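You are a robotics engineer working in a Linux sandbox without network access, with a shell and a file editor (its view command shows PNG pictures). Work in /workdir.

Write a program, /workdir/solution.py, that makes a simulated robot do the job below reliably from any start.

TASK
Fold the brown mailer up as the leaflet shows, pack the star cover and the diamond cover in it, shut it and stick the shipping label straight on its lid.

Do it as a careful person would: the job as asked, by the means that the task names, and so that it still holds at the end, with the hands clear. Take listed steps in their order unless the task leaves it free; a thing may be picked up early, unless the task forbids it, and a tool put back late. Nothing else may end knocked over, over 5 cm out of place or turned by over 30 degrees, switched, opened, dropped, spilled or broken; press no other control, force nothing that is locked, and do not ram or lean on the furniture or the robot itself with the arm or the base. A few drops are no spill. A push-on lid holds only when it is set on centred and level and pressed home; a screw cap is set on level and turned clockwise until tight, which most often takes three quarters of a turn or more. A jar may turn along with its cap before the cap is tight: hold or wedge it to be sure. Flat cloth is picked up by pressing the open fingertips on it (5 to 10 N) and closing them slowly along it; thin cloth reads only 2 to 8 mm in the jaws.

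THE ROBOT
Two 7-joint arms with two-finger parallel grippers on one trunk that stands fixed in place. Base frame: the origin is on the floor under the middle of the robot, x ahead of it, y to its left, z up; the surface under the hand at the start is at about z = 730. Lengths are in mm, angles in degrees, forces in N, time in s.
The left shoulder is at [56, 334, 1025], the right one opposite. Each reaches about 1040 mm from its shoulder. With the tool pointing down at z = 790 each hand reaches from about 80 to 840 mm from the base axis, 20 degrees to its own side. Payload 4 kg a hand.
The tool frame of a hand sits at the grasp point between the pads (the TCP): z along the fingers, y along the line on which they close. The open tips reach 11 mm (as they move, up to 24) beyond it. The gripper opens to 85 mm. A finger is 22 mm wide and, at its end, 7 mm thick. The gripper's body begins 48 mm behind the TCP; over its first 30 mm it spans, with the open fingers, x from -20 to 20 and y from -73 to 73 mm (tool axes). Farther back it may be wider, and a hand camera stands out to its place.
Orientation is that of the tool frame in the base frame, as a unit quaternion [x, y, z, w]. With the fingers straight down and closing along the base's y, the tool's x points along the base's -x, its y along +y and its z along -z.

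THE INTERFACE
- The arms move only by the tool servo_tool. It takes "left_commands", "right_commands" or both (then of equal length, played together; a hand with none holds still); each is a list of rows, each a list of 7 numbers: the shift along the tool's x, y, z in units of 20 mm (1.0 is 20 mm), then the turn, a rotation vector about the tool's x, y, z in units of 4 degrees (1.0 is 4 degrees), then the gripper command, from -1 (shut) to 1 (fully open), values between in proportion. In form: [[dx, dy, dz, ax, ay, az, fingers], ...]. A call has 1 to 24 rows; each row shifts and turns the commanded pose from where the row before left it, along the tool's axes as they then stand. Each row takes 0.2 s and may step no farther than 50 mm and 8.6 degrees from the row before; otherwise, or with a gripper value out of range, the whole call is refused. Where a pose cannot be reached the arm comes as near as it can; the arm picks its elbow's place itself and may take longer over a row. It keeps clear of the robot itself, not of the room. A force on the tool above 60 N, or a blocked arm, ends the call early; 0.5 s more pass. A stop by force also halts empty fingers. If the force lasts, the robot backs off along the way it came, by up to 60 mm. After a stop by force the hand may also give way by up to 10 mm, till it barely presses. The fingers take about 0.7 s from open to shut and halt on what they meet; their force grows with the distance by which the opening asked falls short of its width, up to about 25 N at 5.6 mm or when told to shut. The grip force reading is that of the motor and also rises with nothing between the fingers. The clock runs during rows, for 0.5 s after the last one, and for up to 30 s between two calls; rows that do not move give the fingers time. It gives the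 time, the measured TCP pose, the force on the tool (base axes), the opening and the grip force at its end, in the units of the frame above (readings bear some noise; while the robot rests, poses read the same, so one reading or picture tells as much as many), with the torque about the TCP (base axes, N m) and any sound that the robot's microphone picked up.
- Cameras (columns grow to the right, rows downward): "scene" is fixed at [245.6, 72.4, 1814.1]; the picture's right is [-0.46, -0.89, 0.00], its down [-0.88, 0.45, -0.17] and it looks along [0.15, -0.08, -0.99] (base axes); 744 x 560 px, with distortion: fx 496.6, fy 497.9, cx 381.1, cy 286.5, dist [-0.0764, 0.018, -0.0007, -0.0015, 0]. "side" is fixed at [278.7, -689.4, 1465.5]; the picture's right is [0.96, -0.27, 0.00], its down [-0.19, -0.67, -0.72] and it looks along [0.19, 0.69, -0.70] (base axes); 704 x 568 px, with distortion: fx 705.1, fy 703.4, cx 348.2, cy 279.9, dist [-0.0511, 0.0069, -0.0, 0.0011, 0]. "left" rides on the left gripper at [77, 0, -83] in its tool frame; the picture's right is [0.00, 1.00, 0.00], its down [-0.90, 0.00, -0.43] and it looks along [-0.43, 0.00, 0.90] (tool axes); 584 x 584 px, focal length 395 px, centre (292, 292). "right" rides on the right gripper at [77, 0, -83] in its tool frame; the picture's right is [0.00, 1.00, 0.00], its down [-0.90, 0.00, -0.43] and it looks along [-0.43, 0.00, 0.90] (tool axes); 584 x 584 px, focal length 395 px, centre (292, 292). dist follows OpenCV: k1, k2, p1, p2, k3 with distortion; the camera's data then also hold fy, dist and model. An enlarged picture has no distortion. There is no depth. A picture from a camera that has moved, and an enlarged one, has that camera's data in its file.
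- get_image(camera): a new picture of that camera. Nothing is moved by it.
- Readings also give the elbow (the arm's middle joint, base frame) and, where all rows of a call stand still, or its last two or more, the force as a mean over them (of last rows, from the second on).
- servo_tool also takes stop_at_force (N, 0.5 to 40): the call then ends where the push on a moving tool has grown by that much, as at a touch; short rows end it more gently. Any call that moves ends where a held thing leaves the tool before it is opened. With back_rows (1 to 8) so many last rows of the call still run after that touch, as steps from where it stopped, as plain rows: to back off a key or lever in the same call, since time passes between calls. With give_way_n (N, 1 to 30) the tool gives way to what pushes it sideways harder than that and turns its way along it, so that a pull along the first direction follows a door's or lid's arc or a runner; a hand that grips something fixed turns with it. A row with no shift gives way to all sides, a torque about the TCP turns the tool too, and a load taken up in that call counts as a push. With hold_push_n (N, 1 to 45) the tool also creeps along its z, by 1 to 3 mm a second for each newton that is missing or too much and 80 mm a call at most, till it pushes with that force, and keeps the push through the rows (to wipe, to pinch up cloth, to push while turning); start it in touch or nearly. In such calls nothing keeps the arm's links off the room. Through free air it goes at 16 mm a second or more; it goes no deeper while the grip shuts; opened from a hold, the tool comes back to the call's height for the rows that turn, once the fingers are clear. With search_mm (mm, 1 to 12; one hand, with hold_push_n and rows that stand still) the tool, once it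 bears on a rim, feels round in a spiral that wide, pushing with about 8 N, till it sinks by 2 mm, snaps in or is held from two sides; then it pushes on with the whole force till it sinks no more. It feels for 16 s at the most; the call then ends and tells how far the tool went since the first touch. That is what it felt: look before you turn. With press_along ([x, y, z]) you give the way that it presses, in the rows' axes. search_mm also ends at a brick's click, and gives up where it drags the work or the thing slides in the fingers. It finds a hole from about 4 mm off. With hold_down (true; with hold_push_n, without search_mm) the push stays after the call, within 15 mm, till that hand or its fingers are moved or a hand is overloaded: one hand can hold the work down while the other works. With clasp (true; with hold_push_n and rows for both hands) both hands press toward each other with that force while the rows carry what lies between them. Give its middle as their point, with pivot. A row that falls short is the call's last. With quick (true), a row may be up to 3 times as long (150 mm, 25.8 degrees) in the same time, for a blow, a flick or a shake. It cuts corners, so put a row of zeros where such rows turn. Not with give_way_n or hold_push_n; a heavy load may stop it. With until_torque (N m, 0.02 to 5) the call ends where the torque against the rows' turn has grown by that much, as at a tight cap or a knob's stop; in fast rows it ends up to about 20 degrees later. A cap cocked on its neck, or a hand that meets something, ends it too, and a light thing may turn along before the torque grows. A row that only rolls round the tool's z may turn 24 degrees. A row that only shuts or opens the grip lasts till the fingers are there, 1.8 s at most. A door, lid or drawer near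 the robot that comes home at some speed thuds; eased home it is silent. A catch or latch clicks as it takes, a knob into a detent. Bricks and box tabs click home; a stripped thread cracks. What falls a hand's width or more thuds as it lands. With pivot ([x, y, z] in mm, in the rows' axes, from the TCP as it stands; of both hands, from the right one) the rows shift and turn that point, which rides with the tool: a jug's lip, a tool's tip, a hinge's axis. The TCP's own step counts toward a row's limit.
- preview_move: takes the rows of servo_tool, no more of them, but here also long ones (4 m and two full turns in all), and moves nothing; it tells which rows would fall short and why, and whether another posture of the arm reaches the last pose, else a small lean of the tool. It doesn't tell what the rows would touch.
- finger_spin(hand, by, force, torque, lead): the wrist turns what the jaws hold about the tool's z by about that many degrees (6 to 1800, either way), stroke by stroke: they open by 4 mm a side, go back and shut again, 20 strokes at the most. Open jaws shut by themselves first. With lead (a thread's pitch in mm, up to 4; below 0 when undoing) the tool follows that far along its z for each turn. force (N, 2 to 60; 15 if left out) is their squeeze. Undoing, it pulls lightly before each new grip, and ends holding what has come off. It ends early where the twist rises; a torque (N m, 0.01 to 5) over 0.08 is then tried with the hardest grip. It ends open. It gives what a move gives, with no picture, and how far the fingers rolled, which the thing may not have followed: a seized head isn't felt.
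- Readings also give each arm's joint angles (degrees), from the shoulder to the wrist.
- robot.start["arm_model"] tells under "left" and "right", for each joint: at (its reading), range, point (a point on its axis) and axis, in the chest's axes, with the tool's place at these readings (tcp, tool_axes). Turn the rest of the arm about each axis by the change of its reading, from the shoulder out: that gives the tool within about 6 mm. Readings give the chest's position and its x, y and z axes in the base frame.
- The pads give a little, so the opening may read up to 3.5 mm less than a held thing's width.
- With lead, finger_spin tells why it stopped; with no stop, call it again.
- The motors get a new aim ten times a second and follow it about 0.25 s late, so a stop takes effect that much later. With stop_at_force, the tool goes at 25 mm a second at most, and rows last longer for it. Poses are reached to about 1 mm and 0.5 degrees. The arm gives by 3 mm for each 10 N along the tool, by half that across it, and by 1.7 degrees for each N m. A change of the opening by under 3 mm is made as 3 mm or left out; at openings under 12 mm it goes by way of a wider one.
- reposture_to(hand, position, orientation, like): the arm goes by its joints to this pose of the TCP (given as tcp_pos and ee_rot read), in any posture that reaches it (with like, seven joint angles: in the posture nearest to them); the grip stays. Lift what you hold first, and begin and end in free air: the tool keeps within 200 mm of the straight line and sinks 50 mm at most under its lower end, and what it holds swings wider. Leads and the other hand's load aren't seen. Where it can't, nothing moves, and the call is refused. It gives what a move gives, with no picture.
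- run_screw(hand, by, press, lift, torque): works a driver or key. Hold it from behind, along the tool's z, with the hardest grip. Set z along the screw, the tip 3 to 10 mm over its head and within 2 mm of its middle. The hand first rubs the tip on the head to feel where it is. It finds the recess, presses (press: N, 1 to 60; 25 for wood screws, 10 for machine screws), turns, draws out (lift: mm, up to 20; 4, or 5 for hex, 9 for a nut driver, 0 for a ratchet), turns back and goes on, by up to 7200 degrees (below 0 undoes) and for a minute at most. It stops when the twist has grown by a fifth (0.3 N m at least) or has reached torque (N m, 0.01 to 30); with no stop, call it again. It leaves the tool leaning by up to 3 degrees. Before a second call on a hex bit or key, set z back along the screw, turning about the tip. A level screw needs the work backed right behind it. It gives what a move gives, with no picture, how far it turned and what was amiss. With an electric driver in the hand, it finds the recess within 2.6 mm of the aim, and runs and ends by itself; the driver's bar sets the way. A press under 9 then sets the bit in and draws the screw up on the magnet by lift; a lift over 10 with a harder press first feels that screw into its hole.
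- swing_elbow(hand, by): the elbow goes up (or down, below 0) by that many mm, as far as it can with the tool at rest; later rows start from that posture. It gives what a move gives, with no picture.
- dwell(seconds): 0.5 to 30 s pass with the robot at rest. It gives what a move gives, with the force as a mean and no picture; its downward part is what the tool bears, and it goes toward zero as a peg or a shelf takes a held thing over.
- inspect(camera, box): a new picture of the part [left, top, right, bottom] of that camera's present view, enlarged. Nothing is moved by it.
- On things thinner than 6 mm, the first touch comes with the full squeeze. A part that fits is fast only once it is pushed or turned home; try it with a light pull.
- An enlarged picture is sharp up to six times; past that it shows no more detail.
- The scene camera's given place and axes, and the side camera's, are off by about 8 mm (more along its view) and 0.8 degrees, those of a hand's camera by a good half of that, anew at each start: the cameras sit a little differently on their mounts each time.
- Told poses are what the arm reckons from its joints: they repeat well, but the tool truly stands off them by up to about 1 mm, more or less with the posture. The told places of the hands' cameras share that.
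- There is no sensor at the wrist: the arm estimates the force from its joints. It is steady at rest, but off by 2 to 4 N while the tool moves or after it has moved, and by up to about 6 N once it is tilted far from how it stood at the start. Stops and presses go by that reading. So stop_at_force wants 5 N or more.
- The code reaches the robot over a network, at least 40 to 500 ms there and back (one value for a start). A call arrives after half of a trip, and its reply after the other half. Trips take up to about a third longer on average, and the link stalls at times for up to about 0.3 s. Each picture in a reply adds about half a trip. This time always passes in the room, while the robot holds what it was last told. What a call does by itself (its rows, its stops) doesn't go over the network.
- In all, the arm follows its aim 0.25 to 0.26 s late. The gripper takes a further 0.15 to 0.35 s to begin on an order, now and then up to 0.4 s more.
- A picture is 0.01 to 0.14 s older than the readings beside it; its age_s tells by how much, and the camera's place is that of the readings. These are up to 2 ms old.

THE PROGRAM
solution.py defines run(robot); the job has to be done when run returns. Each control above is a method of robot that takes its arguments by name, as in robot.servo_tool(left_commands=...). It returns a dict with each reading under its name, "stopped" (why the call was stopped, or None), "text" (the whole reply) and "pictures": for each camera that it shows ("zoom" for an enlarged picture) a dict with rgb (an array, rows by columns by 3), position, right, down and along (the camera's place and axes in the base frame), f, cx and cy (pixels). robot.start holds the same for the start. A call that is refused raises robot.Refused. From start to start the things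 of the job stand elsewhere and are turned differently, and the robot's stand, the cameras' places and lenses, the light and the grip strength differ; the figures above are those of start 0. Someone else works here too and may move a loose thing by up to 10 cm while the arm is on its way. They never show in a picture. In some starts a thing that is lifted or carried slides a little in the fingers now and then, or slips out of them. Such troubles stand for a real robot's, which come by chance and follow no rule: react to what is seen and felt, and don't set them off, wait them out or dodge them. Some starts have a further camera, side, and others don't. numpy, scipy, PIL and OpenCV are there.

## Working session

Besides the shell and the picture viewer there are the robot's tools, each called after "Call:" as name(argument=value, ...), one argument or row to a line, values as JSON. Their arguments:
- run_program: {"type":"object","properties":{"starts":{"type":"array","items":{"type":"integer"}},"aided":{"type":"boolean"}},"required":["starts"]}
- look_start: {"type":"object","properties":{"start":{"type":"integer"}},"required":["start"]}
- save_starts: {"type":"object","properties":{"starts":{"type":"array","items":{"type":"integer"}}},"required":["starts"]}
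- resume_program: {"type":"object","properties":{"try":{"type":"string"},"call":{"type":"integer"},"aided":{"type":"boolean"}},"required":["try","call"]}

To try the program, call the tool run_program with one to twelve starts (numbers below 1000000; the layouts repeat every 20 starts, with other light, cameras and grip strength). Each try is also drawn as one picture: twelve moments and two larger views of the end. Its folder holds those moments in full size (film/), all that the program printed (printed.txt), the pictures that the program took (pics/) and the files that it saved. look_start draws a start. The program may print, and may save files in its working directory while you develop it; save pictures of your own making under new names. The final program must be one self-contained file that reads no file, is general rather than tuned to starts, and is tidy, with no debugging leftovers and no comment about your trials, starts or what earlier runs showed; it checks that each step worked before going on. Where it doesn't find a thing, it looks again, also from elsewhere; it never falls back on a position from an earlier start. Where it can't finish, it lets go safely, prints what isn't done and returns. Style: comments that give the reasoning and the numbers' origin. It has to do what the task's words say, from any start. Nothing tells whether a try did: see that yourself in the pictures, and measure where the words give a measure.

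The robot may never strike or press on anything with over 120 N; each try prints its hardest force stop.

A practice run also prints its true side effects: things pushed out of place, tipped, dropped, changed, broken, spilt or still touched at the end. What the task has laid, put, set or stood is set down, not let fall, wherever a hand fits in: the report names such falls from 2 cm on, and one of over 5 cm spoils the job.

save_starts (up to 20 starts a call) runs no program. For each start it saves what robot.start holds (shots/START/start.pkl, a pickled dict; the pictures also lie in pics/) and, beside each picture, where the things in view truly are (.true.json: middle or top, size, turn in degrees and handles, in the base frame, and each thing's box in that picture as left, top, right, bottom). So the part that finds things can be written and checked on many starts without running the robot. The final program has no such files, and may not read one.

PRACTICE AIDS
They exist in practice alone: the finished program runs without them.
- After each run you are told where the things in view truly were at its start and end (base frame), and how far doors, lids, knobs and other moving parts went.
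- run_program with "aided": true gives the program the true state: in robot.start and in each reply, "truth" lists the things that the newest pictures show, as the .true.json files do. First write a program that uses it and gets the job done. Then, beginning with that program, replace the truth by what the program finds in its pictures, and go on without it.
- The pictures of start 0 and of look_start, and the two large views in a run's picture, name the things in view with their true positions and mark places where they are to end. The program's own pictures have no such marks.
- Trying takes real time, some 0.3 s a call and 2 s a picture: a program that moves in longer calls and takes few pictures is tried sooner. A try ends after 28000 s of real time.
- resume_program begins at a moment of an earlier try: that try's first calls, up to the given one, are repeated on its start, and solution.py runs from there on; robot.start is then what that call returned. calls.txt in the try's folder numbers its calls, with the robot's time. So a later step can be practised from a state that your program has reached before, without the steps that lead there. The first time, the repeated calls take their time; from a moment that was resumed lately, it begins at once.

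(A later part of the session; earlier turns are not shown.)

```bash
cd /workdir/dev; sed -n 1,330p c_steps.py
```

```text
# ---------------------------------------------------------------- front and back wall
# A crease springs back to about 0.6 of the angle that it was bent to, and gets
# there only when it is held for some seconds; it does not resist unfolding. So
# every panel is bent far past upright and is never pushed outward afterwards.
# The mailer is so light that one hand has to hold it while the other works.
# Paths are given in the mailer's own axes, for the fingertips.

# Where the mailer is worked on (x of its middle). Hands that lean toward the
# robot need it far enough for their elbows, hands that lean away need it near.
FRONT_WALL_X, SIDES_X, LID_X = 440.0, 505.0, 485.0
HUB_V = 45.0                             # middle of the smallest circle round the flat blank


def wall_axes(angle):
    """Crease point, way up and inward normal of the front wall."""
    return (np.array([0.0, -HALF_V, CARD / 2]), np.array([0.0, -cos(angle), sin(angle)]),
            np.array([0.0, sin(angle), cos(angle)]))


def finger_at(point, axes, grip, toward, step=SLOW, face=0.0):
    """The pose that puts the tip of one finger, the one lying `toward`, on a point.

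    face = 0 means the edge of its pad, face = 1 the edge of its back.
    """
    across = np.sign(axes[:, 1] @ toward) * (grip / 2 + face * FINGER_THICKNESS)
    return tips_at(point, axes, grip, step, (0.0, across))


def touching(hand, spot):
    """Shut fingers stood on a spot; more than 680 mm from its shoulder, the hand has to lean."""
    away = (spot - SHOULDER[hand]) * [1, 1, 0]
    axes = turn(np.cross(away, UP), max(0.0, np.linalg.norm(away) - 680) / 5.5) @ tool_axes(hand, (0, 0, 35))
    lowest_corner = abs(axes[2, :2]) @ [FINGER_HALF_WIDTH, FINGER_THICKNESS]
    return tips_at(spot + lowest_corner * UP, axes, SHUT, SLOW)


def slide_blank(hands, blank, goal):
    """Slide the flat blank with a fingertip in each notch between a back ear and a wing."""
    swing = wrap(goal.yaw - blank.yaw)
    # Each hand takes the notch that lies on its own side halfway through the turn.
    facing = 1 if sin(blank.yaw + swing / 2) < 0 else -1
    paths = {}
    for hand in HANDS:
        track = []
        for part in np.linspace(0, 1, int(abs(swing) // 6) + 2):
            pair = Place((1 - part) * blank.point(0, HUB_V, 0) + part * goal.point(0, HUB_V, 0),
                         blank.yaw + part * swing)
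            # Here the fingers have 2.5 mm of play all round. They bear on the board with 2 N.
            track.append(touching(hand, pair.point(facing * SIDE[hand] * 135.7, 129.6 - HUB_V, -1)))
        paths[hand] = [moved(track[0], 110 * UP, FAST), moved(track[0], 12 * UP, FAST), track[0],
                       *track, track[-1], moved(track[-1], 12 * UP), moved(track[-1], 110 * UP, FAST)]
    hands.move(**paths)


def overhang_blank(bench):
    """Square the blank and let its front wall stick out 13 mm over the board's edge."""
    goal = bench.board.shifted(0, HALF_V + WALL - 13 - BOARD_V)
    for _ in range(7):
        swing, (u, v, _) = wrap(goal.yaw - bench.box.yaw), goal.local(bench.box.origin)
        if abs(swing) < 2.5 and abs(u) < 12 and abs(v) < 5:
            return
        if abs(swing) > 25:
            # Only in the board's middle can the blank turn between the covers and the feeder.
            aim = Place(bench.board.point(6, -10, 0), bench.box.yaw + np.clip(swing, -50, 50)).shifted(0, -HUB_V)
        else:
            # The blank lags behind the fingers by their play.
            aim = goal.shifted(0, np.clip(-v, -3, 3))
        slide_blank(bench.hands, bench.box, aim)
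        bench.box = aim
        bench.stand_back()
    raise Trouble("the blank does not slide to the board's edge")


def wall_pinch(box, angle, grip=SHUT, step=SLOW, out=0.0):
    """The right hand's pose that holds the front wall while it stands at an angle."""
    crease, up, _ = wall_axes(angle)
    return tips_at(box.point(*(crease + [-25, 0, 0] + (28 + out) * up)), box.tool(-up, (-1, 0, 0)), grip, step)


def wall_swing(box, begin, end, press=0.0):
    return [moved(wall_pinch(box, angle), -press * UP)
            for angle in np.linspace(begin, end, int(abs(end - begin) // 7) + 2)[1:]]


def check_pinch(hands, hand, what, layers=1):
    """One layer of card reads 3 mm in the jaws, a double wall with its ears 9.5 mm."""
    if not -2.3 < hands.width(hand) - layers * CARD < 4:
        raise Trouble(f"{what} is not in the {hand} hand's fingers")


def raise_front_wall(bench):
    """The left hand pins the floor; a pad of the right one lifts the wall's edge, then it pinches."""
    def pin(box, height, step=FAST):
        return tips_at(box.point(-80, 24, CARD + height), leaning(box, "left", 35, (1, 0, 0)), 50, step,
                       (-FINGER_HALF_WIDTH, 0))

    def pad(box, radius, angle, step):
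        crease, up, inward = wall_axes(angle)
        spot = crease + [-25, 0, 0] + radius * up - inward * CARD / 2
        return finger_at(box.point(*spot), box.tool((0, sin(15), -cos(15)), (-1, 0, 0)), 64,
                         box.way(0, -1, 0), step)

    def beyond_edge(box, height, step=FAST):
        return moved(pad(box, WALL + 9, -4.2, step), height * UP)

    hands = bench.hands
    box = bench.approach(left=lambda box: pin(box, 70), right=lambda box: beyond_edge(box, 80))
    hands.move(left=[pin(box, 15), pin(box, -10, SLOW)], right=[beyond_edge(box, 20), beyond_edge(box, 0, SLOW)])
    hands.move(right=[pad(box, *row) for row in ((61, -5, CREEP), (57.5, -2, 2), (57, 5, CREEP), (56, 15, CREEP),
                                                 (55, 28, 6), (54, 42, 8), (51, 58, SLOW), (46, 75, SLOW))])
    hands.move(right=[wall_pinch(box, 75, 20, 6), wall_pinch(box, 75)])
    hands.move(left=[pin(box, 15, SLOW), pin(box.shifted(-100, 40), 90)])
    check_pinch(hands, "right", "the front wall")


def take_front_wall(bench):
    angle = bench.folds["front wall"]
    box = bench.approach(right=lambda box: wall_pinch(box, angle, 34, FAST, 80))
    bench.hands.move(right=[wall_pinch(box, angle, 34, FAST, 50), wall_pinch(box, angle, 34, 25)])
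    bench.hands.grip("right", SHUT)
    check_pinch(bench.hands, "right", "the front wall")


def floor_pin(box, hand, out, step=SLOW, wide=False):
    """Both open fingertips on the floor, the wrist leaning over the front wall, clear of the lid."""
    axes = box.tool((0, sin(28), -cos(28)), (0, -1, 0))
    u, v, grip = (0, -20, OPEN) if wide else (SIDE[hand] * 28, -14, 54)
    pose = tips_at(box.point(u, v, CARD), axes, grip, step, (FINGER_HALF_WIDTH, 0))
    return moved(pose, out * (UP if out < 0 else box.way(0, -0.3, 1)))


def lever(box, u, v, w, behind=22, above=18, step=SLOW):
    """The left hand's shut fingers as a nearly level bar, the wrist so many degrees behind and above."""
    axes = box.tool((cos(above) * cos(behind), -cos(above) * sin(behind), -sin(above)), UP)
    return tips_at(box.point(u, v, w), axes, SHUT, step)


def get_under_back_wall(bench):
    """Bend the front wall, then lift the blank by it: the back wall has no free edge to take."""
    hands = bench.hands
    # 190 mm from the board's edge, the flat lid still stays short of the leaflet.
    near = bench.on_board(FRONT_WALL_X, u=14, farthest=190)
    box = bench.on_board(SIDES_X, farthest=190)
    hands.move(right=[wall_pinch(near, 75), *wall_swing(near, 75, 137, press=3)])
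    bench.box, bench.folds["front wall"] = box, 82
    hands.move(left=[lever(box, -185, 125, 120, step=FAST), lever(box, -185, 125, 44, step=FAST)])
    hands.wait(6)
    high = wall_pinch(box.shifted(0, 0, 80), 68, step=20)
    hands.move(right=[*wall_swing(near, 137, 80), high._replace(axes=turn(box.way(0, 1, 0), 10) @ high.axes)])
    check_pinch(hands, "right", "the front wall")
    hands.move(left=[lever(box, -125, 116, 41, step=25), lever(box, -80, 112, 27, step=25)])
    hands.move(right=[wall_pinch(box, 98), *(moved(wall_pinch(box, angle), -3 * UP) for angle in (120, 128))],
               left=[lever(box, -80, 108, 50), lever(box, -80, 92, 60), lever(box, -80, 78, 62, 26)])
    hands.move(right=[wall_pinch(box, 105), wall_pinch(box, 82)],
               left=[lever(box, -80, 100, 45), lever(box, -80, 114, 27)])
    check_pinch(hands, "right", "the front wall")
    hands.grip("right", 40)
    hands.move(right=[wall_pinch(box, 82, 40, FAST, 70)])
    bench.folds["back wall"] = max(bench.folds["back wall"], 37)


def fold_walls(bench):
    """Leaflet, picture 2."""
    hands, folds = bench.hands, bench.folds
    if folds["front wall"] < 50:
        overhang_blank(bench)
        raise_front_wall(bench)
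        get_under_back_wall(bench)
    elif folds["front wall"] < 76 or folds["back wall"] < 60:
        take_front_wall(bench)
        get_under_back_wall(bench)
    else:
        box = bench.approach(left=lambda box: lever(box, -190, 120, 120, step=FAST))
        hands.move(left=[lever(box, -190, 120, 48, step=FAST), lever(box, -90, 100, 45, step=25)])
    hands.move(right=[floor_pin(bench.box, "right", *row, wide=True) for row in ((100, FAST), (20, FAST), (-12, SLOW))])
    # The blank may have slid in the fingers. With its floor pinned, the lever bends the back wall to 145 degrees.
    pinned = bench.box
    bench.track(widths=WIDE_FIT)
    box = bench.box
    hands.move(left=[lever(box, *row) for row in ((-80, 95, 45), (-80, 68, 52, 30, 20), (-78, 44, 53, 35, 28),
                                                  (-72, 26, 46, 40, 38), (-70, 12, 34, 45, 46), (-70, 6, 22, 45, 50))])
    hands.wait(10)
    hands.move(left=[lever(box, *row) for row in ((-72, 22, 44, 42, 40), (-78, 44, 55, 35, 28), (-80, 75, 52, 30, 20),
                                                  (-90, 95, 48), (-190, 120, 48, 22, 18, FAST))])
    hands.move(right=[floor_pin(pinned, "right", *row, wide=True) for row in ((15, SLOW), (110, FAST))])


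@contextmanager
def held_at(bench, hand, x, lean=50):
    """One hand takes the open mailer by its front wall, pulls it to its place and holds it there.

    Its wrist leans out to its own side, out of the other hand's way.
    """
    def hold(box, grip=SHUT, step=SLOW, out=0.0):
        crease, up, _ = wall_axes(bench.folds["front wall"])
        wrist = cos(lean) * up + [SIDE[hand] * sin(lean), 0, 0]
        return tips_at(box.point(*(crease + [SIDE[hand] * 30, 0, 0] + 43 * up + out * wrist)),
                       box.tool(-wrist, up), grip, step)

    hands = bench.hands
    box = bench.approach(**{hand: lambda box: hold(box.shifted(0, -15, 20), 30, FAST, 90)})
    hands.move(**{hand: [hold(box, 30, FAST, 60), hold(box, 30, 25)]})
    hands.grip(hand, SHUT)
    check_pinch(hands, hand, "the front wall")
    box = bench.box = bench.on_board(x)
    hands.move(**{hand: [hold(box), hold(box.shifted(0, 0, -2))]})
    yield box
    hands.move(**{hand: [hold(box), *[hold(box, 20)] * 3, hold(box, 20, FAST, 80)]})


def bring_to(bench, x, slack=20):
    if bench.box.gap(bench.on_board(x)) > slack:
        with held_at(bench, "right", x, lean=15):
            pass
        bench.stand_back()


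# ---------------------------------------------------------------- ears and sides

def fold_ears(bench, hand):
    """Leaflet, picture 3. Each ear is swept round its crease, then pinched to 160 degrees against its wall."""
    bring_to(bench, SIDES_X)
    hands, holder = bench.hands, OTHER[hand]
    box = bench.approach(**{holder: lambda box: floor_pin(box, holder, 110, FAST)})
    hands.move(**{holder: [floor_pin(box, holder, 20, FAST), floor_pin(box, holder, -10)]})
    for end in (BACK, FRONT):
        def at(u, v, w, grip=SHUT, step=SLOW, lean=45):
            return tips_at(box.point(SIDE[hand] * u, end * v, w), leaning(box, hand, lean, UP), grip, step)

        hands.move(**{hand: [at(172, 105, 95, step=FAST), at(155, 105, 40, step=FAST),
                             at(142, 95, 24), at(140, 62, 24), at(132, 42, 24),
                             *(at(120, 33 + grip / 2, 22, grip) for grip in (0, 14, 24, 34, 44, 44)),
                             at(72, 53, 20, 44, lean=55)]})
        hands.move(**{hand: [at(72, 53, 20, 16, lean=55)] * 10})
        hands.move(**{hand: [*(at(72, 60.5 - grip / 2, 20, grip, lean=55) for grip in (20, 25, 30, 35, 40)),
                             at(112, 40, 44, 40, lean=55), at(175, 40, 90, 40, FAST)]})
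    hands.move(**{holder: [floor_pin(box, holder, 15), floor_pin(box, holder, 110, FAST)]})


def hold_ears(bench, hand):
    """Pinch the tips of both ears of one side and pull them down, which sets both walls upright."""
    def astride(box, height, grip, step):
        return tips_at(box.point(SIDE[hand] * 100, 7, 22 + height),
                       box.tool((0, sin(30), -cos(30)), (0, -1, 0)), SHUT, step)._replace(grip=grip)

    hands = bench.hands
    box = bench.approach(**{hand: lambda box: astride(box.shifted(0, -15), 90, 44, FAST)})
    hands.move(**{hand: [astride(box, 55, 44, FAST), astride(box, 0, 44, 25)]})
    hands.grip(hand, SHUT)
    check_pinch(hands, hand, "the pair of ears")
    # The ears have to turn between the pads, which takes up to 35 N.
    hands.move(**{hand: [astride(box, -depth, SHUT, CREEP) for depth in (26, 26, 26, 13)]})
    return hands.told[hand]


def straddle(box, hand, grip, w, lean=35, step=SLOW, u=None):
    """Astride a side wall, the outer pad on the wall's outside, the wrist leaning to the front."""
    u = u or min(100.0, 105.5 - grip / 2)
    return tips_at(box.point(SIDE[hand] * u, 0.45 * lean, w),
                   box.tool((0, sin(lean), -cos(lean)), (0, -1, 0)), grip, step)


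def hold_side(bench, hand):
    """Pinch a finished side wall and press it down; gives the pose before the press."""
    hands = bench.hands
    box = bench.approach(**{hand: lambda box: straddle(box.shifted(0, -20), hand, 34, 100, step=FAST, u=100)})
    hands.move(**{hand: [straddle(box.shifted(0, -10), hand, 34, 75, step=25, u=100),
                         straddle(box, hand, 34, 32, step=25, u=100)]})
    hands.grip(hand, SHUT)
    check_pinch(hands, hand, "the side wall", layers=3)
    hands.move(**{hand: [straddle(box, hand, SHUT, 28)]})
    return straddle(box, hand, SHUT, 31)


def fold_side(bench, hand):
    """Leaflet, pictures 4 and 5. Raise a side flap, roll it over the ears and press its tabs home."""
    bring_to(bench, SIDES_X)
    hands, holder, side = bench.hands, OTHER[hand], SIDE[hand]
    other_side_done = bench.folds[holder + " outer wall"] > 70
    hold = (hold_side if other_side_done else hold_ears)(bench, holder)
    box, pressed = bench.box, hands.told[holder]

    def blade(u, w, step):
        return tips_at(box.point(side * u, 0, w), leaning(box, hand, 35, UP), SHUT, step)

    def upper_finger(u, w, lean=40, grip=38):
        return finger_at(box.point(side * u, 0, w), leaning(box, hand, lean), grip, box.way(-side, 0, 0))

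    def canted(w, angle, grip=14):
        """The palm meets the wall's top at w = 13."""
        pose = straddle(box, hand, grip, 13, step=CREEP)
        return moved(turned(pose, box.point(side * 100, 0, 30), box.way(0, -side, 0), angle), (w - 13) * UP)

    if bench.folds[hand + " outer wall"] < 30:
        # Tipped by 19 degrees about its far edge, the mailer lets the fingers under the flap.
        tipped = turned(hold._replace(step=SLOW), box.point(-side * HALF_U, 0, 0), box.way(0, -side, 0), 19)
        hands.move(**{holder: [tipped], hand: [blade(268, 105, FAST)]})
        hands.move(**{hand: [blade(236, 50, 25), blade(208, 50, SLOW)]})
        hands.move(**{holder: [pressed._replace(step=SLOW)], hand: [blade(175, 70, SLOW)]})
        check_pinch(hands, holder, "the mailer", layers=3 if other_side_done else 1)
        rise = [tips_at(box.point(side * 150, 0, 82), leaning(box, hand, 40), SHUT, SLOW),
                upper_finger(135, 92), upper_finger(105, 95), upper_finger(84, 90)]
    else:
        # A flap that was rolled before and sprang back stands low and hooked.
        rise = [upper_finger(160, 110), upper_finger(140, 66), upper_finger(105, 76), upper_finger(84, 80)]
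    hands.move(**{hand: [*rise, upper_finger(70, 76, 30, 42), upper_finger(64, 60, 12, 42)]})
    if not other_side_done:
        # The ears are covered now. Let the walls spring back, or the roll will land on their edges.
        hands.move(**{holder: [*[pressed._replace(grip=16)] * 4, moved(pressed, -7 * UP, grip=16)]})
    hands.heard = ""
    # The jaws stay wide on the way down, or the inner wall's foot wedges on the floor.
    hands.move(**{hand: [straddle(box, hand, *row, step=6) for row in (
        (42, 51, 6), (37, 49, 12), (32, 46, 18), (27, 44, 24), (23, 42, 30), (27, 34), (30, 27), (30, 18))]})
    for cant in (10, 13, 7):
        # A squeeze brings the tabs over their slots, but holds the wall too fast.
        # Canted jaws bear on its foot alone and ease off as they are righted,
        # while the palm presses on its top with 40 N.
        hands.move(**{hand: [straddle(box, hand, grip, 18) for grip in (25, 20, 15, SHUT, SHUT, SHUT)]})
        hands.move(**{hand: [canted(17, cant), canted(-5, cant), *(canted(-6, angle) for angle in range(cant, 0, -1)),
                             *(canted(w, 0, 17.5) for w in (-7, -8, -8.5, -9))]})
        hands.move(**{hand: [straddle(box, hand, 17.5, 18)]})
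        if "click" in hands.heard:
            break
    else:
        hands.move(**{hand: [straddle(box, hand, 40, 30), straddle(box, hand, 70, 60, u=85),
                             straddle(box, hand, OPEN, 110, u=110)]})
        raise Trouble("its tabs did not click home")
    for each in (holder, hand):
```

```bash
cd /workdir/dev; sed -n 331,620p c_steps.py; cat d_job.py
```

```text
        hands.grip(each, 30)
    hands.move(**{each: [moved(hands.told[each], box.axes @ [0, -15, 100], 25)] for each in HANDS})
    if not other_side_done:
        # Tipping has bent the far flap up a little.
        bench.folds[holder + " outer wall"] = 3


# ---------------------------------------------------------------- the lid

def forward(elevation):
    """A direction that points to the robot and so many degrees upward."""
    return np.array([0.0, -cos(elevation), sin(elevation)])


def flap_crease(u, opening):
    """A point on the lid's front crease; the lid's opening is 0 when shut and 90 when upright."""
    return np.array([u, HALF_V, CARD / 2 + WALL]) + LID * forward(opening)


def lid_opening(folds):
    return 180 - folds["back wall"] - folds["lid"]


def fold_wing(bench, hand):
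    """Leaflet, picture 6. Turn a wing in by its corner, then pinch it to 160 degrees against the lid."""
    hands, side = bench.hands, SIDE[hand]

    def corner(opening, fold, grip=SHUT, out=0.0, step=SLOW):
        along = forward(opening)
        across = cos(fold) * np.array([side, 0, 0]) + sin(fold) * forward(opening - 90)
        wrist = cos(40) * along + sin(40) * across
        spot = flap_crease(side * 92, opening) - 49 * along + 32 * across + out * wrist
        return tips_at(box.point(*spot), box.tool(-wrist, along), SHUT, step)._replace(grip=grip)

    def front_pad(u, v, grip=60, step=SLOW, w=0):
        """The front finger's pad at u beyond the crease and v before the upright lid."""
        return tips_at(box.point(side * (92 + u), HALF_V - v + grip / 2, 120 + w),
                       leaning(box, hand, 55, UP), grip, step)

    bring_to(bench, LID_X, slack=45)
    with held_at(bench, OTHER[hand], LID_X) as box:
        opening, begin = lid_opening(bench.folds), bench.folds[hand + " wing"]
        hands.move(**{hand: [corner(opening, begin, 70, 70, FAST), corner(opening, begin, 70, 0, 25)]})
        hands.grip(hand, SHUT)
        check_pinch(hands, hand, "the wing")
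        hands.move(**{hand: [corner(np.interp(fold - begin, (0, 60), (opening, 90)), fold)
                             for fold in (*np.arange(begin, 120, 7), *[119] * 10)]})
        hands.move(**{hand: [corner(90, fold) for fold in range(112, 64, -7)]})
        hands.grip(hand, 24)
        hands.move(**{hand: [corner(90, 70, 24, 55, 25), front_pad(75, 50, step=FAST, w=40),
                             front_pad(50, 27, step=25)]})
        hands.move(**{hand: [*(front_pad(-12, 28, grip) for grip in (60, 50, 40, 31, 31)), front_pad(-28, 28, 31)]})
        hands.move(**{hand: [front_pad(-28, grip - 2.5, grip) for grip in (28, 22, 17, 13, 13)]})
        # It has to end a little past square, or its edge will catch on the side wall's top.
        hands.wait(4)
        hands.move(**{hand: [*(front_pad(-28, grip - 2, grip) for grip in (16.5, 20, 25, 30, 35, 40)),
                             front_pad(15, 38, 40), front_pad(80, 38, 40, FAST)]})


def fold_flap(bench):
    """Leaflet, picture 6. The right hand bends the tuck flap by 100 degrees, leaning the lid back for room."""
    def pinch(opening, fold, tips=18, grip=SHUT, step=SLOW):
        along = forward(opening - fold)
        return tips_at(box.point(*(flap_crease(55, opening) + tips * along)),
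                       box.tool(-along, (-1, 0, 0)), SHUT, step)._replace(grip=grip)

    hands = bench.hands
    bring_to(bench, LID_X, slack=45)
    with held_at(bench, "left", LID_X) as box:
        begin = lid_opening(bench.folds), bench.folds["flap"]
        above = pinch(*begin, 75, OPEN, FAST)
        hands.move(right=[moved(above, box.axes @ [110, -20, 0]), above, pinch(*begin, 18, OPEN, 25)])
        hands.grip("right", SHUT)
        check_pinch(hands, "right", "the tuck flap")
        hands.move(right=[pinch(*angles) for angles in np.linspace(begin, (128, 102), 11)])
        hands.wait(6)
        hands.move(right=[pinch(*angles) for angles in np.linspace((128, 102), (110, 56), 6)])
        hands.grip("right", 30)
        clear = pinch(110, 56, 75, 30, 25)
        hands.move(right=[clear, moved(clear, box.axes @ [150, -40, 0], FAST)])


def shut_lid(bench):
    """Leaflet, picture 7. The right hand lowers the lid and steers the flap in; the left one backs the box."""
    if lid_opening(bench.folds) > 80:
        bring_to(bench, LID_X)

    def on_lid(opening):
        return flap_crease(10, opening) - 42 * forward(opening) + CARD / 2 * forward(opening + 90)

    def on_flap(opening, fold):
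        return flap_crease(10, opening) + 36 * forward(opening - fold) + CARD / 2 * forward(opening - fold + 90)

    def tilted(box, lean):
        return box.tool((0, sin(lean), -cos(lean)), (-1, 0, 0))

    def push(box, opening, grip=22, step=SLOW):
        """Pushed from above on the flap, which gives a little, the light box neither tips nor slides."""
        spot = on_flap(opening, np.interp(opening, (42, 75, 90), (72, 62, 56)))
        return finger_at(box.point(*spot), tilted(box, np.interp(opening, (42, 90), (-8, 15))), grip,
                         box.way(0, -1, 0), step, face=np.interp(opening, (60, 75), (0, 1)))

    def astride(opening, fold, step=SLOW):
        """One fingertip on the lid, the other on the flap: closing the jaws bends the flap."""
        rear, front = on_lid(opening), on_flap(opening, fold)
        return tips_at(box.point(*(front + rear) / 2), box.tool(np.cross([1, 0, 0], front - rear), (-1, 0, 0)),
                       np.linalg.norm(front - rear), step)

    def backstop(ahead, out=0.0, step=SLOW):
        axes = box.tool((cos(35) * cos(35), -cos(35) * sin(35), -sin(35)), UP)
        return tips_at(box.point(1, HALF_V + 10.8 - ahead, 42) - out * axes[:, 2], axes, SHUT, step)

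    hands = bench.hands
    box = bench.approach(right=lambda box: push(box.shifted(170, 45, 10), 112, FAST))
    hands.move(right=[push(box.shifted(0, 45), 112, FAST), *(push(box, opening) for opening in range(112, 61, -10))])
    hands.move(left=[moved(backstop(-15, 60, FAST), box.axes @ [-130, 0, 40]), backstop(-15, 30, FAST),
                     backstop(-10), backstop(0, step=CREEP)])
    if np.linalg.norm(hands.force("left")) > 15:
        raise Trouble("the left hand does not get behind the mailer")
    hands.move(right=[*(push(box, *row) for row in ((58, 32), (54, 42), (50, 52), (46, 62), (42, 68), (42, 68))),
                      astride(42, 72)])
    # Bent to 120 degrees, the flap's edge hangs just inside the front wall.
    hands.move(right=[astride(42, fold) for fold in (80, 88, 96, 104, 112, 120, 120)],
               left=[backstop(ahead) for ahead in (1, 2, 3, 4, 5, 6, 7)])
    hands.move(right=[astride(opening, 120, step=6) for opening in (35, 28, 22)])
    # A lid that comes down freely pushes back with under 6 N.
    if np.linalg.norm(hands.force("right")) > 12:
        hands.move(right=[astride(42, 120), astride(48, 72)], left=[backstop(-10)])
        raise Trouble("the flap or a wing meets a wall")
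    hands.move(right=[finger_at(box.point(*on_lid(opening)), tilted(box, lean), grip, box.way(0, 1, 0))
                      for opening, lean, grip in ((21, 30, 50), (20, 22, 55), (18, 14, 60), (15, 4, 60), (11, -4, 60),
                                                  (7, -8, 60), (3, -10, 60), (-2, -10, 60), (-7, -10, 60))])
    hands.wait(5)
    hands.move(left=[backstop(-10, 20)])
    hands.move(right=[moved(hands.told["right"], 20 * UP, CREEP), moved(hands.told["right"], 90 * UP, FAST)],
               left=[backstop(-10, 90, 25)])


# ---------------------------------------------------------------- the covers

def loose_covers(bench):
    """The covers that the left hand's camera shows outside the mailer, the nearest to it first."""
    grid = plan_grid(bench.board.point(0, 0, COVER_HEIGHT - 4), BOARD_V + 40, BOARD_U + 120, cell=2)
    covers = [cover for cover in find_covers(bench.eyes.look("left"), grid)
              if (abs(bench.box.local(cover.origin)[:2]) > [HALF_U, HALF_V]).any()]
    return sorted(covers, key=lambda cover: np.linalg.norm(cover.origin - bench.box.origin))


def cover_grip(cover, height, grip, step=FAST):
    return tips_at(cover.point(0, 0, 8 + height), cover.tool((0, 0, -1), (0, -1, 0)),
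                   2 * COVER_U, step)._replace(grip=grip)


def hover_over_cover(bench):
    """Look over the board for the next cover, and look again from right above it."""
    for u, v in ((-320, -70), (-220, 20), (-80, -120)):
        bench.hands.move(left=[cover_grip(bench.board.shifted(u, v), 250, SHUT)])
        covers = loose_covers(bench)
        for _ in range(3):
            if covers:
                aim = covers[0]
                bench.hands.move(left=[cover_grip(aim, 110, 72)])
                covers = loose_covers(bench)
                if covers and covers[0].gap(aim) < 20:
                    return covers[0]
    raise Trouble("no cover is to be seen on the board")


def pack_cover(bench):
    """The left hand lays a cover lengthwise into the mailer."""
    bring_to(bench, LID_X)
    hands, level = bench.hands, CARD + COVER_HEIGHT * bench.covers_packed
    squeeze = 2 * COVER_U - 6

    def over(box, u, v, w, grip=squeeze, step=30):
        """The cover's underside at a point of the mailer."""
        return cover_grip(Place(box.point(u, v, 0), box.yaw + 90), w, grip, step)

    def check_held():
        if abs(hands.width("left") - 2 * COVER_U) > 4:
            raise Trouble("the cover is not in the fingers")

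    cover = hover_over_cover(bench)
    hands.move(left=[cover_grip(cover, 30, 72), cover_grip(cover, 0, 72, SLOW)])
    hands.grip("left", squeeze)
    check_held()
    # It passes before the lid's wings, and only then goes back between them.
    hands.move(left=[cover_grip(cover, 100, squeeze, 25)])
    check_held()
    box = bench.approach(carrying="left", left=lambda box: over(box, -210, -50, 86))
    check_held()
    hands.move(left=[over(box, 0, -50, 86), over(box, 0, 0, 72, step=25), over(box, 0, 0, WALL - 10, step=SLOW)])
    check_held()
    # Deeper than 12 mm over the floor, the finger links would bear on the walls.
    hands.move(left=[over(box, 0, 0, max(level + 1, 12), step=6)])
    hands.grip("left", 60)
    hands.move(left=[over(box, 0, 0, 45, 60, SLOW), over(box, 0, 0, 72, 60, 25),
                     over(box, 0, -60, 92, 60, FAST), over(box, -200, -60, 92, 60, FAST)])
    bench.covers_packed += 1


# ---------------------------------------------------------------- the label

def label_pinch(place, slope, shift, grip=SHUT, step=SLOW, out=0.0):
    """The right hand holds the label's near right corner from the side, that end raised by `slope`."""
    tilt = turn((-1, 0, 0), slope)
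    axes = place.tool(tilt @ [-cos(20), sin(20), 0], tilt @ [0, 1, 0])
    spot = np.array([LABEL_U - 17, 9 - LABEL_V, 0]) + shift
    return moved(tips_at(place.point(*spot), axes, SHUT, step), -out * axes[:, 2], grip=grip)


def find_label(bench):
    """The white label on its dark feeder, seen by the right hand from above."""
    level = bench.board.shifted(0, 0, FEEDER_HEIGHT)
    for u, v, w in ((330, -40, 150), (260, -20, 220), (380, -90, 220)):
        bench.hands.move(right=[tips_at(level.point(u, v, w), level.tool((0, sin(10), -cos(10)), (0, -1, 0)), OPEN)])
        view = bench.eyes.look("right")
        guess = search(view, view.bright(), lambda place: [place.put(LABEL)],
                       plan_grid(level.point(300, -50, 0), 200, 200), level.yaw + np.arange(-45, 46, 5), rim=3)[0]
        label = fit_flat(LABEL, guess, [(view, view.bright())])
        if label:
            return label
    raise Trouble("the label is not to be seen")


def peel_label(bench):
    """Take the label by the corner that sticks out of the feeder; only from a corner does it peel."""
    hands, label = bench.hands, find_label(bench)
    # Pointing sideways with its camera away from the robot, the hand needs the elbow far out.
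    hands.reposture("right", label_pinch(label, 0, (0, 0, 140), out=70), (-55, 78, -5, 88, -47, 92, 75))
    hands.move(right=[label_pinch(label, 0, (0, 0, 100), 24, FAST, 50), label_pinch(label, 0, (0, 0, 3), 24, 25, 45)])
    view = bench.eyes.zoom(label.put(LABEL), 50)
    again = fit_flat(LABEL, label, [(view, view.bright())])
    if again is None or again.gap(label) > 12:
        raise Trouble("the label is not where it was seen")
    hands.move(right=[label_pinch(label, 0, (0, 0, w), grip) for grip, w in ((24, 3), (18, 2), (13, 1), *[(SHUT, 1)] * 4)])
    before = hands.force("right")
    hands.move(right=[label_pinch(label, w, (0, 0, w)) for w in (*range(2, 11), 10, 10)])
    # Peeling takes up to 10 N and is over by now; from 14 N on, the feeder would tip.
    if np.linalg.norm(hands.force("right") - before) > 9:
        hands.move(right=[label_pinch(label, 0, (0, 0, 1), step=CREEP)])
        raise Trouble("the label does not come off its feeder")
    hands.move(right=[label_pinch(label, slope, (0, v, w), step=step)
                      for slope, v, w, step in ((12, 1, 12, 6), (15, 2, 22, 6), (15, 3, 40, 6), (15, 0, 80, SLOW))])
    if hands.width("right") < 0.15:
        raise Trouble("the label is not in the fingers")


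def stick_label(bench):
    """Leaflet, picture 8. Lay the label on from its far edge, pin it, let go and press it down all over."""
    def spot(box):
        # A little right of the middle, so that the hand stays clear of the lid.
        return box.shifted(10, 0, WALL + CARD)

    def lowered(slope, height, grip=SHUT):
        """The far edge stays put while the held corner comes down on an arc of 82 mm about it."""
        shift = np.array([0, 82 - np.sqrt(82 ** 2 - height ** 2), height])
        return label_pinch(lid, slope, shift + grip / 2 * np.array([0, sin(slope), cos(slope)]), grip, CREEP)

    def dab(u, v, w, step=SLOW):
        return tips_at(lid.point(u, v, w), leaning(lid, "left", 20, UP), SHUT, step)

    hands = bench.hands
    lid = spot(bench.approach(carrying="right", right=lambda box: label_pinch(spot(box), 15, (0, 0, 88), step=25)))
    if hands.width("right") < 0.15:
        raise Trouble("the label is not in the fingers")
    hands.move(right=[label_pinch(lid, 20, (0, 14, 65))])
    hands.move(right=[lowered(20, 55), lowered(20, 46), lowered(26, 36), lowered(31, 29)])
    hands.move(left=[dab(-15, 25, 40, FAST), dab(-15, 25, 10), dab(-15, 25, -4, CREEP)])
    hands.move(right=[lowered(31, 29, grip) for grip in (7, 14, 14)])
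    hands.move(right=[moved(hands.told["right"], lid.axes @ shift, step) for shift, step in (
        ((10, -34, 0), CREEP), ((20, -67, 0), SLOW), ((120, -70, 70), FAST))])
    presses = [dab(-15, 25, 10)]
    for row, v in enumerate((36, 18, 0, -18, -36)):
        for u in (-38, -13, 13, 38)[::(-1) ** row]:
            # The near end may still stand up; 4 mm too deep is a press of some 10 N.
            presses += [dab(u, v, 12, 25), dab(u, v, 2), dab(u, v, -4), dab(u, v, -4), dab(u, v, 12, 25)]
    hands.move(left=[*presses, dab(-60, 0, 70, FAST)])


# ---------------------------------------------------------------- the job

# `creases` gives the angles at which a step leaves its panels after springing
# back; it has worked if they are seen no more than `slack` degrees short of them.
Step = namedtuple("Step", "name work creases slack", defaults=({}, 0))

STEPS = [
    Step("find the blank", Bench.survey),
    Step("fold the front and back walls", fold_walls, {"back wall": 82, "front wall": 82, "lid": -22}, 8),
    *(Step(f"fold the {hand} ears", partial(fold_ears, hand=hand),
           {f"{hand} back ear": 88, f"{hand} front ear": 88}, 20) for hand in HANDS),
    *(Step(f"fold the {hand} side", partial(fold_side, hand=hand),
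           {f"{hand} outer wall": 90, f"{hand} wall top": 90, f"{hand} inner wall": 90,
            "back wall": 89, "front wall": 89}, 15) for hand in HANDS[::-1]),
    *(Step(f"fold the {hand} wing", partial(fold_wing, hand=hand),
           {"lid": -8, f"{hand} wing": 93}, 15) for hand in HANDS),
    Step("fold the tuck flap", fold_flap, {"lid": -15, "flap": 56}, 15),
    Step("pack the first cover", pack_cover),
    Step("pack the second cover", pack_cover),
    Step("shut the lid", shut_lid, {"lid": 89, "flap": 90}, 5),
    Step("peel off the label", peel_label),
    Step("stick on the label", stick_label),
]
ATTEMPTS = 4


def let_go(hands):
    """Ease the fingers open and draw both hands back along their own axes, then up."""
    paths = {}
    for hand in HANDS:
        loose = hands.told[hand]._replace(grip=min(OPEN, hands.width(hand) + 14), step=SLOW)
        back = moved(loose, 15 * UP - 70 * loose.axes[:, 2])
        paths[hand] = [loose] * 3 + [back, moved(back, max(0.0, BOARD_TOP + 170 - back.tcp[2]) * UP, 25)]
    hands.move(**paths)


def carry_out(bench, step, again):
    if again and step.work is not Bench.survey:
        bench.stand_back(step.creases)
    step.work(bench)
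    if step.work is peel_label:
        return
    bench.folds.update(step.creases)
    bench.stand_back(step.creases)
    for name, angle in step.creases.items():
        if angle > 0 and bench.folds[name] < angle - step.slack:
            raise Trouble(f"the {name} stands at {bench.folds[name]:.0f} degrees")


def run(robot):
    bench = Bench(robot)
    for number, step in enumerate(STEPS):
        for attempt in range(ATTEMPTS):
            try:
                carry_out(bench, step, again=attempt > 0)
                break
            except (Trouble, robot.Refused) as trouble:
                print(f"Trying to {step.name}: {trouble}")
                with suppress(Trouble, robot.Refused):
                    let_go(bench.hands)
        else:
            print("Not done:", ", ".join(step.name for step in STEPS[number:]))
            return
    print("The mailer is folded, packed, shut and labelled.")
```

```bash
cd /workdir/dev; cat dbg.py; cat log.sh gx.sh ed.py t.py mw.sh
```

```text
# ---- development only
np.set_printoptions(precision=1,suppress=True,linewidth=200)
import builtins, traceback, pickle, sys, time
MOCK=globals().get('MOCK',False)
_log=open(globals().get('LOGFILE','log.txt'),'w')
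def log(*a): _log.write(' '.join(str(x) for x in a)+'\n'); _log.flush()
def print(*a): builtins.print(*a); log('PRINT',*a)
TH={}; NC=[0]; _call=Hands.call; HH=[]; READ={}; T0=time.time()
def _note(r):
    for t in r.get('truth',[]) or []: TH[t['name'].replace('brown mailer ','')]=dict(t,nc=NC[0])
def caller():
    f=sys._getframe(2)
    while f.f_code.co_name in('_play','move','grip','wait','reposture','_c','_track','track','<genexpr>'): f=f.f_back
    return f'{f.f_code.co_name}:{f.f_lineno-f.f_code.co_firstlineno}'
def _c(s,control,**k):
    r=_call(s,control,**k); NC[0]+=1; _note(r)
    if control in('get_image','inspect'): READ[NC[0]]=(k['camera'],{a:b for a,b in s.reading.items() if a.startswith(('left','right'))}); return r
    if control=='reposture_to': log('  reposture',NC[0],k['hand'])
    if r.get('stopped'): log('  stopped:',r['stopped'][11:75])
    for l in r['text'].split('\n'):
        if l.strip() and not l.startswith(('time_s','left_','right_','chest','left joints','right joints','stopped')): log('  !',NC[0],l[:220].replace('approached as far as the arm can','').replace('(1 is at the shoulder)',''))
    return r
Hands.call=_c
_move=Hands.move
def move(s,**p):
    try: return _move(s,**p)
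    finally: show(caller(),[h for h in HANDS if h in p or np.linalg.norm(s.force(h))>8])
Hands.move=move
_init=Hands.__init__
def _i(s,robot): _init(s,robot); _note(robot.start); HH[:]=[s]
Hands.__init__=_i
LASTA={}
def short(n): return ''.join(w[0] for w in n.replace('lid wing','wing').replace('tuck ','').replace('flap','t f').split())
def astr():
    A={short(n):round(t['now']) for n,t in sorted(TH.items()) if 'now' in t and t['nc']==NC[0]}
    for k,n in(('M','brown mailer'),('S','star cover'),('D','diamond cover'),('L','shipping label'),('Fe','label feeder'),('B','white work board')):
        m=TH.get(n)
        if m and m['nc']==NC[0]: A[k]=f"({I(m['centre'])}){m['yaw']:.0f}"+(f"t{m['tilt']}" if m.get('tilt') else '')
    out=[f'{k}={v}' for k,v in A.items() if (v!=LASTA.get(k) if isinstance(v,str) else abs(v-LASTA.get(k,0))>1)]
    LASTA.update({k:v for k,v in A.items() if f'{k}={v}' in out})
    return ' '.join(out)
def I(a): return ','.join(str(int(round(x))) for x in a)
def show(tag,hs=HANDS):
    s=HH[0]
    log(f"[{NC[0]} {s.reading['time_s']:.0f}s]",tag,*[f"{h[0]}:d{I(s.measured(h)[0]-s.told[h].tcp)} F{I(s.force(h))} w{s.width(h):.1f}" for h in hs],astr(),s.robot.report() if MOCK else '')
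    if MOCK: s.robot.snap(f'{NC[0]} {tag}')
_fm=fit_mailer; LASTFIT=[None]
def fit_mailer(*a,**k): LASTFIT[0]=_fm(*a,**k); return LASTFIT[0]
_tr=Bench.track; TRACKS=[]
def state(b): return dict(board=(b.board.origin.tolist(),float(b.board.yaw)),box=(b.box.origin.tolist(),float(b.box.yaw)),folds={k:float(v) for k,v in b.folds.items()},packed=b.covers_packed,mounts={k:v.tolist() for k,v in b.eyes.mounts.items()},whites={k:v.tolist() for k,v in b.eyes.whites.items()})
def _track(b,*a,**k):
    z=state(b); n0=NC[0]; ok=_tr(b,*a,**k); s=LASTFIT[0]; m=TH.get('brown mailer')
    TRACKS.append(dict(z,calls=(n0+1,NC[0]),who=caller(),args=a,truth={n:t for n,t in TH.items() if t['nc']>n0}))
    T={short(n):t['now'] for n,t in TH.items() if 'now' in t and t['nc']>n0}
    err=f"err {(s.place.origin-m['centre'])[:2]} {wrap(s.place.yaw-m['yaw']):.1f}" if m and m['nc']>n0 else f'at {s.place.origin[:2]} {s.place.yaw:.1f}'
    log(f'   SEE {NC[0]} ag {s.agreement:.2f}',err,*[f'{short(n)}={v:.0f}'+(f'/{T[short(n)]:.0f}' if short(n) in T else '') for n,v in s.folds.items() if (a and n in a[0]) or abs(v-T.get(short(n),v))>5])
    return ok
Bench.track=_track
_co=carry_out
def carry_out(b,step,again):
    log('===',step.name,'again'*again); _co(b,step,again); i=ALL.index(step)+1
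    log(f'--- step {i} ends at call {NC[0]}, real {time.time()-T0:.0f}s q',*[I(b.hands.reading[h+'_joint angles']) for h in HANDS])
    text=f'CALL0={NC[0]}\nSTATE='+repr(state(b))+'\n'
    if MOCK: SAVE(i,text)
    else: open(f'stage{i}.txt','w').write(text)
ALL=list(STEPS); _run=run; _bi=Bench.__init__
def _b(b,robot):
    _bi(b,robot); NC[0]=CALL0
    if STATE:
        b.board,b.box,b.folds,b.covers_packed=Place(*STATE['board']),Place(*STATE['box']),STATE['folds'],STATE['packed']
        for k,v in STATE['mounts'].items(): b.eyes.mounts[k][:]=v
        b.eyes.whites={k:np.float32(v) for k,v in STATE['whites'].items()}; b.eyes.ground=plan_grid(b.board.origin,BOARD_V,BOARD_U); b.eyes.brink=[b.board.point(u,-BOARD_V,0) for u in(-450,450)]; b.eyes.look('scene')
Bench.__init__=_b
def run(robot):
    STEPS[:]=ALL[FIRST:LAST]
    try: _run(robot)
    except Exception: print(traceback.format_exc()[-900:])
    finally:
        if not MOCK: pickle.dump((READ,TRACKS),open('looks.pkl','wb'))
_fo=fit_outline; LASTO=[None]
def fit_outline(*a,**k): LASTO[0]=_fo(*a,**k); return LASTO[0]
_ff=fit_flat
def fit_flat(solid,*a,**k):
    r=_ff(solid,*a,**k); f=LASTO[0]; n='white work board' if solid is BOARD else 'shipping label'; t=TH.get(n,dict(centre=[0,0],yaw=0))
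    if solid is BOARD: s=LASTFIT[0]; log(f"   SEE {NC[0]} calib ag {s.agreement:.2f} err {(s.place.origin-TH['brown mailer']['centre'])[:2]}")
    log(f"   SEE {NC[0]} {n[-5:]} ag {f.agreement:.2f} doubt {f.doubt} err {f.values-[*t['centre'][:2],t['yaw']]}"); return r
_lc=loose_covers
def loose_covers(b):
    r=_lc(b); out=[]
    for c in r:
        t=min((TH[n] for n in('star cover','diamond cover')),key=lambda t:np.linalg.norm(c.origin-t['centre'])); out.append(f"{t['name'][:4]} {(c.origin-t['centre'])[:2]} {wrap(2*(c.yaw-t['yaw']))/2:.1f}")
    log(f'   SEE {NC[0]} covers',*out); return r
#!/bin/bash
rm -f /tmp/a.png; cd /workdir; for d in $(ls -d runs/*|tail -${1:-1}); do echo $d; cut -c1-220 $d/log.txt; done; date +%T
d=$(ls -d runs/*|tail -1); f=$(ls $d/x*.png 2>/dev/null); [ -n "$f" ] && python3 dev/mont.py ${2:-3} ${3:-400} $f
#!/bin/bash
# gx.sh file runfolder stage call0 : one-off experiment x(bench) resumed at call0 with the state of that stage
cd /workdir/dev
( cat a_base.py b_model.py b_vision.py b_bench.py c_steps.py d_job.py dbg.py; echo "CALL0=0; STATE=None"; [ -n "$3" ] && cat ../runs/$2*/stage$3.txt; [ -n "$4" ] && echo "CALL0=$4"; cat $1
cat <<'P'
NS=[0]
def snap(b,*cams):
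    for c in cams:
        p=b.hands.reading['pictures'].get(c) or b.hands.call('get_image',camera=c)['pictures'][c]
        NS[0]+=1; cv2.imwrite(f'x{NS[0]:02d}_{c}.png',p['rgb'][...,::-1])
def zoomsnap(b,cam,pt,half):
    p=b.hands.robot.start['pictures'].get(cam) or b.hands.call('get_image',camera=cam)['pictures'][cam]; b.hands.robot.start['pictures'][cam]=p
    s=(np.array(pt)-p['position'])@np.column_stack([p[n] for n in('right','down','along')]); c=np.array([p['cx'],p['cy']])+p['f']*s[:2]/s[2]; h=half*p['f']/s[2]
    NS[0]+=1; cv2.imwrite(f'x{NS[0]:02d}_{cam}.png',b.hands.call('inspect',camera=cam,box=[int(x) for x in(*(c-h),*(c+h))])['pictures']['zoom']['rgb'][...,::-1])
def run(robot):
    b=Bench(robot)
    try: x(b)
    except Exception: print(traceback.format_exc()[-900:])
P
) > ../solution.py
python3 -m py_compile ../solution.py
import sys
def sub(f,a,b):
    s=open(f).read()
    assert s.count(a)==1,(f,s.count(a),a[:60])
    open(f,'w').write(s.replace(a,b))
def between(f,a,z,b):
    s=open(f).read(); assert s.count(a)==1,(f,s.count(a),a[:60]); i=s.index(a); j=s.index(z,i+1)
    open(f,'w').write(s[:i]+b+s[j:])
import sys,pickle,os
sys.path.insert(0,'/workdir/dev'); from mock import *
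# usage: t.py start first last [sheet kwargs] [mock kwargs] ; log in /tmp/mlog{start}.txt
st,a,b=map(int,sys.argv[1:4]); kw=eval(f'dict({sys.argv[4]})') if len(sys.argv)>4 else {}; mk=eval(f'dict({sys.argv[5]})') if len(sys.argv)>5 else {}
r=Mock(st,**mk)
G=dict(MOCK=True,LOGFILE=f'/tmp/mlog{st}.txt',FIRST=a,LAST=b,CALL0=0,STATE=None,SAVE=lambda i,t:pickle.dump((r.save(),t),open(f'/tmp/m{st}_{i}.pkl','wb')))
src=''.join(open('/workdir/dev/'+f).read() for f in'a_base.py b_model.py b_vision.py b_bench.py c_steps.py d_job.py dbg.py'.split()); open(f'/tmp/all{st}.py','w').write(src)
exec(compile(src,f'/tmp/all{st}.py','exec'),G); G['ATTEMPTS']=int(os.environ.get('TRIES',2))
if a>0: z,t=pickle.load(open(f'/tmp/m{st}_{a}.pkl','rb')); r.load(z); exec(t,G)
G['run'](r)
if kw:
    sel=kw.pop('sel',None); r.sheet([f for f in r.frames if int(f[2].split()[0]) in sel] if sel else None,**kw)
#!/bin/bash
# warnings of mock logs
for s in "$@"; do echo "## $s"; awk '/^\[/{t=$1" "$3} /reposture/&&$2>2{print} /PRINT/{print substr($0,1,130)} /WARN/&&!/L.cam., .R.coupler/{print t,substr($0,12,150)} /touch.*(cover|feeder|leaflet|board|table|plate|mast|\/[LR]\.)/{if(t!~/pack_cover|approach/){o="";for(i=2;i<=NF;i++)if($i~/cover|feeder|leaflet|board|table|plate|mast|star|diamond|\/[LR]\./)o=o" "$i;print t,o}}' /tmp/mlog$s.txt; done
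```

```bash
cd /workdir; cut -c1-200 runs/051_start12/log.txt
```

```text
=== fold the right side 
[102 202s] approach:4 l:d1,0,0 F-2,-1,-3 w44.4 bw=85 fw=83 lbe=86 lfe=87 lw=-16 l=-28 M=(508,87,740)-90 S=(425,364,748)-90 D=(425,454,748)-90 L=(419,-261,814)-90 Fe=(456,-261,776)-90 
   SEE 105 ag 0.79 err [0.8 0.6] -0.7 lw=0/-16
[106 204s] hold_ears:8 l:d1,0,-1 F-1,0,-4 w44.4 B=(480,74,734)-90 
[107 206s] hold_ears:9 l:d1,0,0 F-1,0,-4 w2.7 lbe=89 lfe=89 M=(508,87,741)-90 
[108 209s] hold_ears:12 l:d0,0,4 F-5,-1,6 w2.7 bw=92 fw=89 M=(509,87,741)-90 
[109 210s] fold_side:22 l:d1,0,4 F-3,-2,6 w2.7 r:d0,0,0 F-2,2,0 w0.0 low=18 M=(509,92,773)-91t19 
[110 212s] fold_side:23 r:d0,0,0 F-1,2,-1 w0.0 M=(509,92,773)-91t18 
[111 214s] fold_side:24 l:d1,-1,5 F-3,-1,6 w3.2 r:d-1,0,0 F-1,2,-1 w0.0 low=6 rbe=88 rfe=88 riw=5 row=46 rwt=6 M=(509,87,741)-91 
[112 219s] fold_side:31 r:d0,1,4 F-5,-1,8 w43.5 rbe=90 rfe=90 riw=28 row=90 rwt=66 M=(510,88,740)-91 
[113 222s] fold_side:34 l:d1,0,6 F-3,0,11 w16.0 lbe=86 lfe=87 low=0 rwt=69 
[114 225s] fold_side:37 l:d1,0,6 F-3,0,12 w16.0 r:d0,-1,1 F-3,-2,2 w30.4 rfe=93 riw=81 rwt=80 M=(511,88,740)-90 
[115 226s] fold_side:43 l:d1,0,6 F-3,0,11 w16.0 r:d-1,0,0 F-4,1,-1 w9.2 rfe=90 riw=111 rwt=69 
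  ! 116 heard: click, click
[116 231s] fold_side:44 l:d1,0,6 F-2,0,10 w16.0 r:d1,2,21 F-8,-4,39 w18.9 riw=95 rwt=85 
[117 233s] fold_side:46 l:d2,0,6 F-3,0,11 w16.0 r:d-1,-1,-1 F-1,-1,-1 w18.4 riw=92 rwt=87 
[118 235s] fold_side:54 l:d2,1,7 F-1,-1,-2 w29.9 low=3 
[119 236s] fold_side:54 r:d-1,-1,0 F0,-1,-1 w30.4  
[120 238s] fold_side:55 l:d0,0,-1 F-2,-1,-4 w29.9 r:d0,-1,0 F-2,-1,-2 w30.4  
[121 242s] stand_back:4 l:d0,0,0 F-1,-2,-2 w29.9 r:d1,0,0 F1,6,-1 w30.4  
   SEE 124 ag 0.85 err [0.3 0.9] -0.6 fw=88 bw=87 lw=0/-16 row=90/90 rwt=90/87 riw=90/92
--- step 5 ends at call 124, real 518s q -63,70,-67,88,5,66,100 -51,74,-78,103,19,42,76
=== fold the left side 
[125 247s] approach:4 r:d-1,0,0 F-4,0,1 w34.3 bw=88 
   SEE 128 ag 0.84 err [0.3 0.9] -0.7
[129 249s] hold_side:4 r:d0,1,0 F-3,-1,-1 w34.3  
[130 250s] hold_side:6 r:d0,1,0 F-3,-1,-1 w9.5 M=(511,90,740)-90 
[131 251s] hold_side:8 r:d0,1,3 F-3,-1,4 w9.5 M=(512,90,741)-91 
[132 253s] fold_side:22 l:d-1,0,0 F-3,0,0 w0.0 r:d-1,1,1 F0,0,2 w9.5 M=(511,83,774)-91t19 
[133 254s] fold_side:23 l:d0,1,0 F-1,-1,-1 w0.0  
[134 256s] fold_side:24 l:d0,0,-1 F-2,2,-2 w0.0 r:d0,0,4 F-2,-2,6 w9.5 liw=5 low=44 lwt=6 M=(512,90,743)-91t1 
[135 261s] fold_side:31 l:d0,0,0 F-2,3,1 w42.8 lbe=90 lfe=90 liw=10 low=90 lwt=90 M=(512,90,740)-90 
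[136 265s] fold_side:37 l:d0,1,4 F-2,1,11 w30.4 liw=58 lwt=99 M=(514,89,740)-91 
[137 266s] fold_side:43 l:d0,0,2 F-4,0,6 w9.2 liw=108 lwt=73 M=(513,89,740)-91 
  ! 138 heard: click, click
[138 271s] fold_side:44 l:d-1,-1,21 F-13,3,46 w18.9 liw=86 lwt=94 
[139 273s] fold_side:46 l:d0,1,-2 F-3,-1,-2 w18.9 M=(513,89,741)-91 
[140 274s] fold_side:54 r:d1,0,3 F-1,-2,-2 w30.4 M=(513,89,740)-91 
[141 276s] fold_side:54 l:d0,1,-2 F-3,-1,-3 w29.6  
[142 277s] fold_side:55 l:d0,1,-1 F-2,-2,-3 w29.6 r:d-1,-1,0 F-2,-4,-2 w30.4  
[143 282s] stand_back:4 l:d-1,1,-1 F-2,-1,-2 w29.6 r:d0,0,-1 F0,2,1 w30.4  
   SEE 146 ag 0.86 err [0.5 0.4] -0.4 fw=89 bw=87 lw=0/-16 low=90/90 lwt=90/94 liw=90
--- step 6 ends at call 146, real 609s q -65,76,-75,88,14,67,93 -51,72,-74,103,12,40,83
PRINT The mailer is folded, packed, shut and labelled.
```

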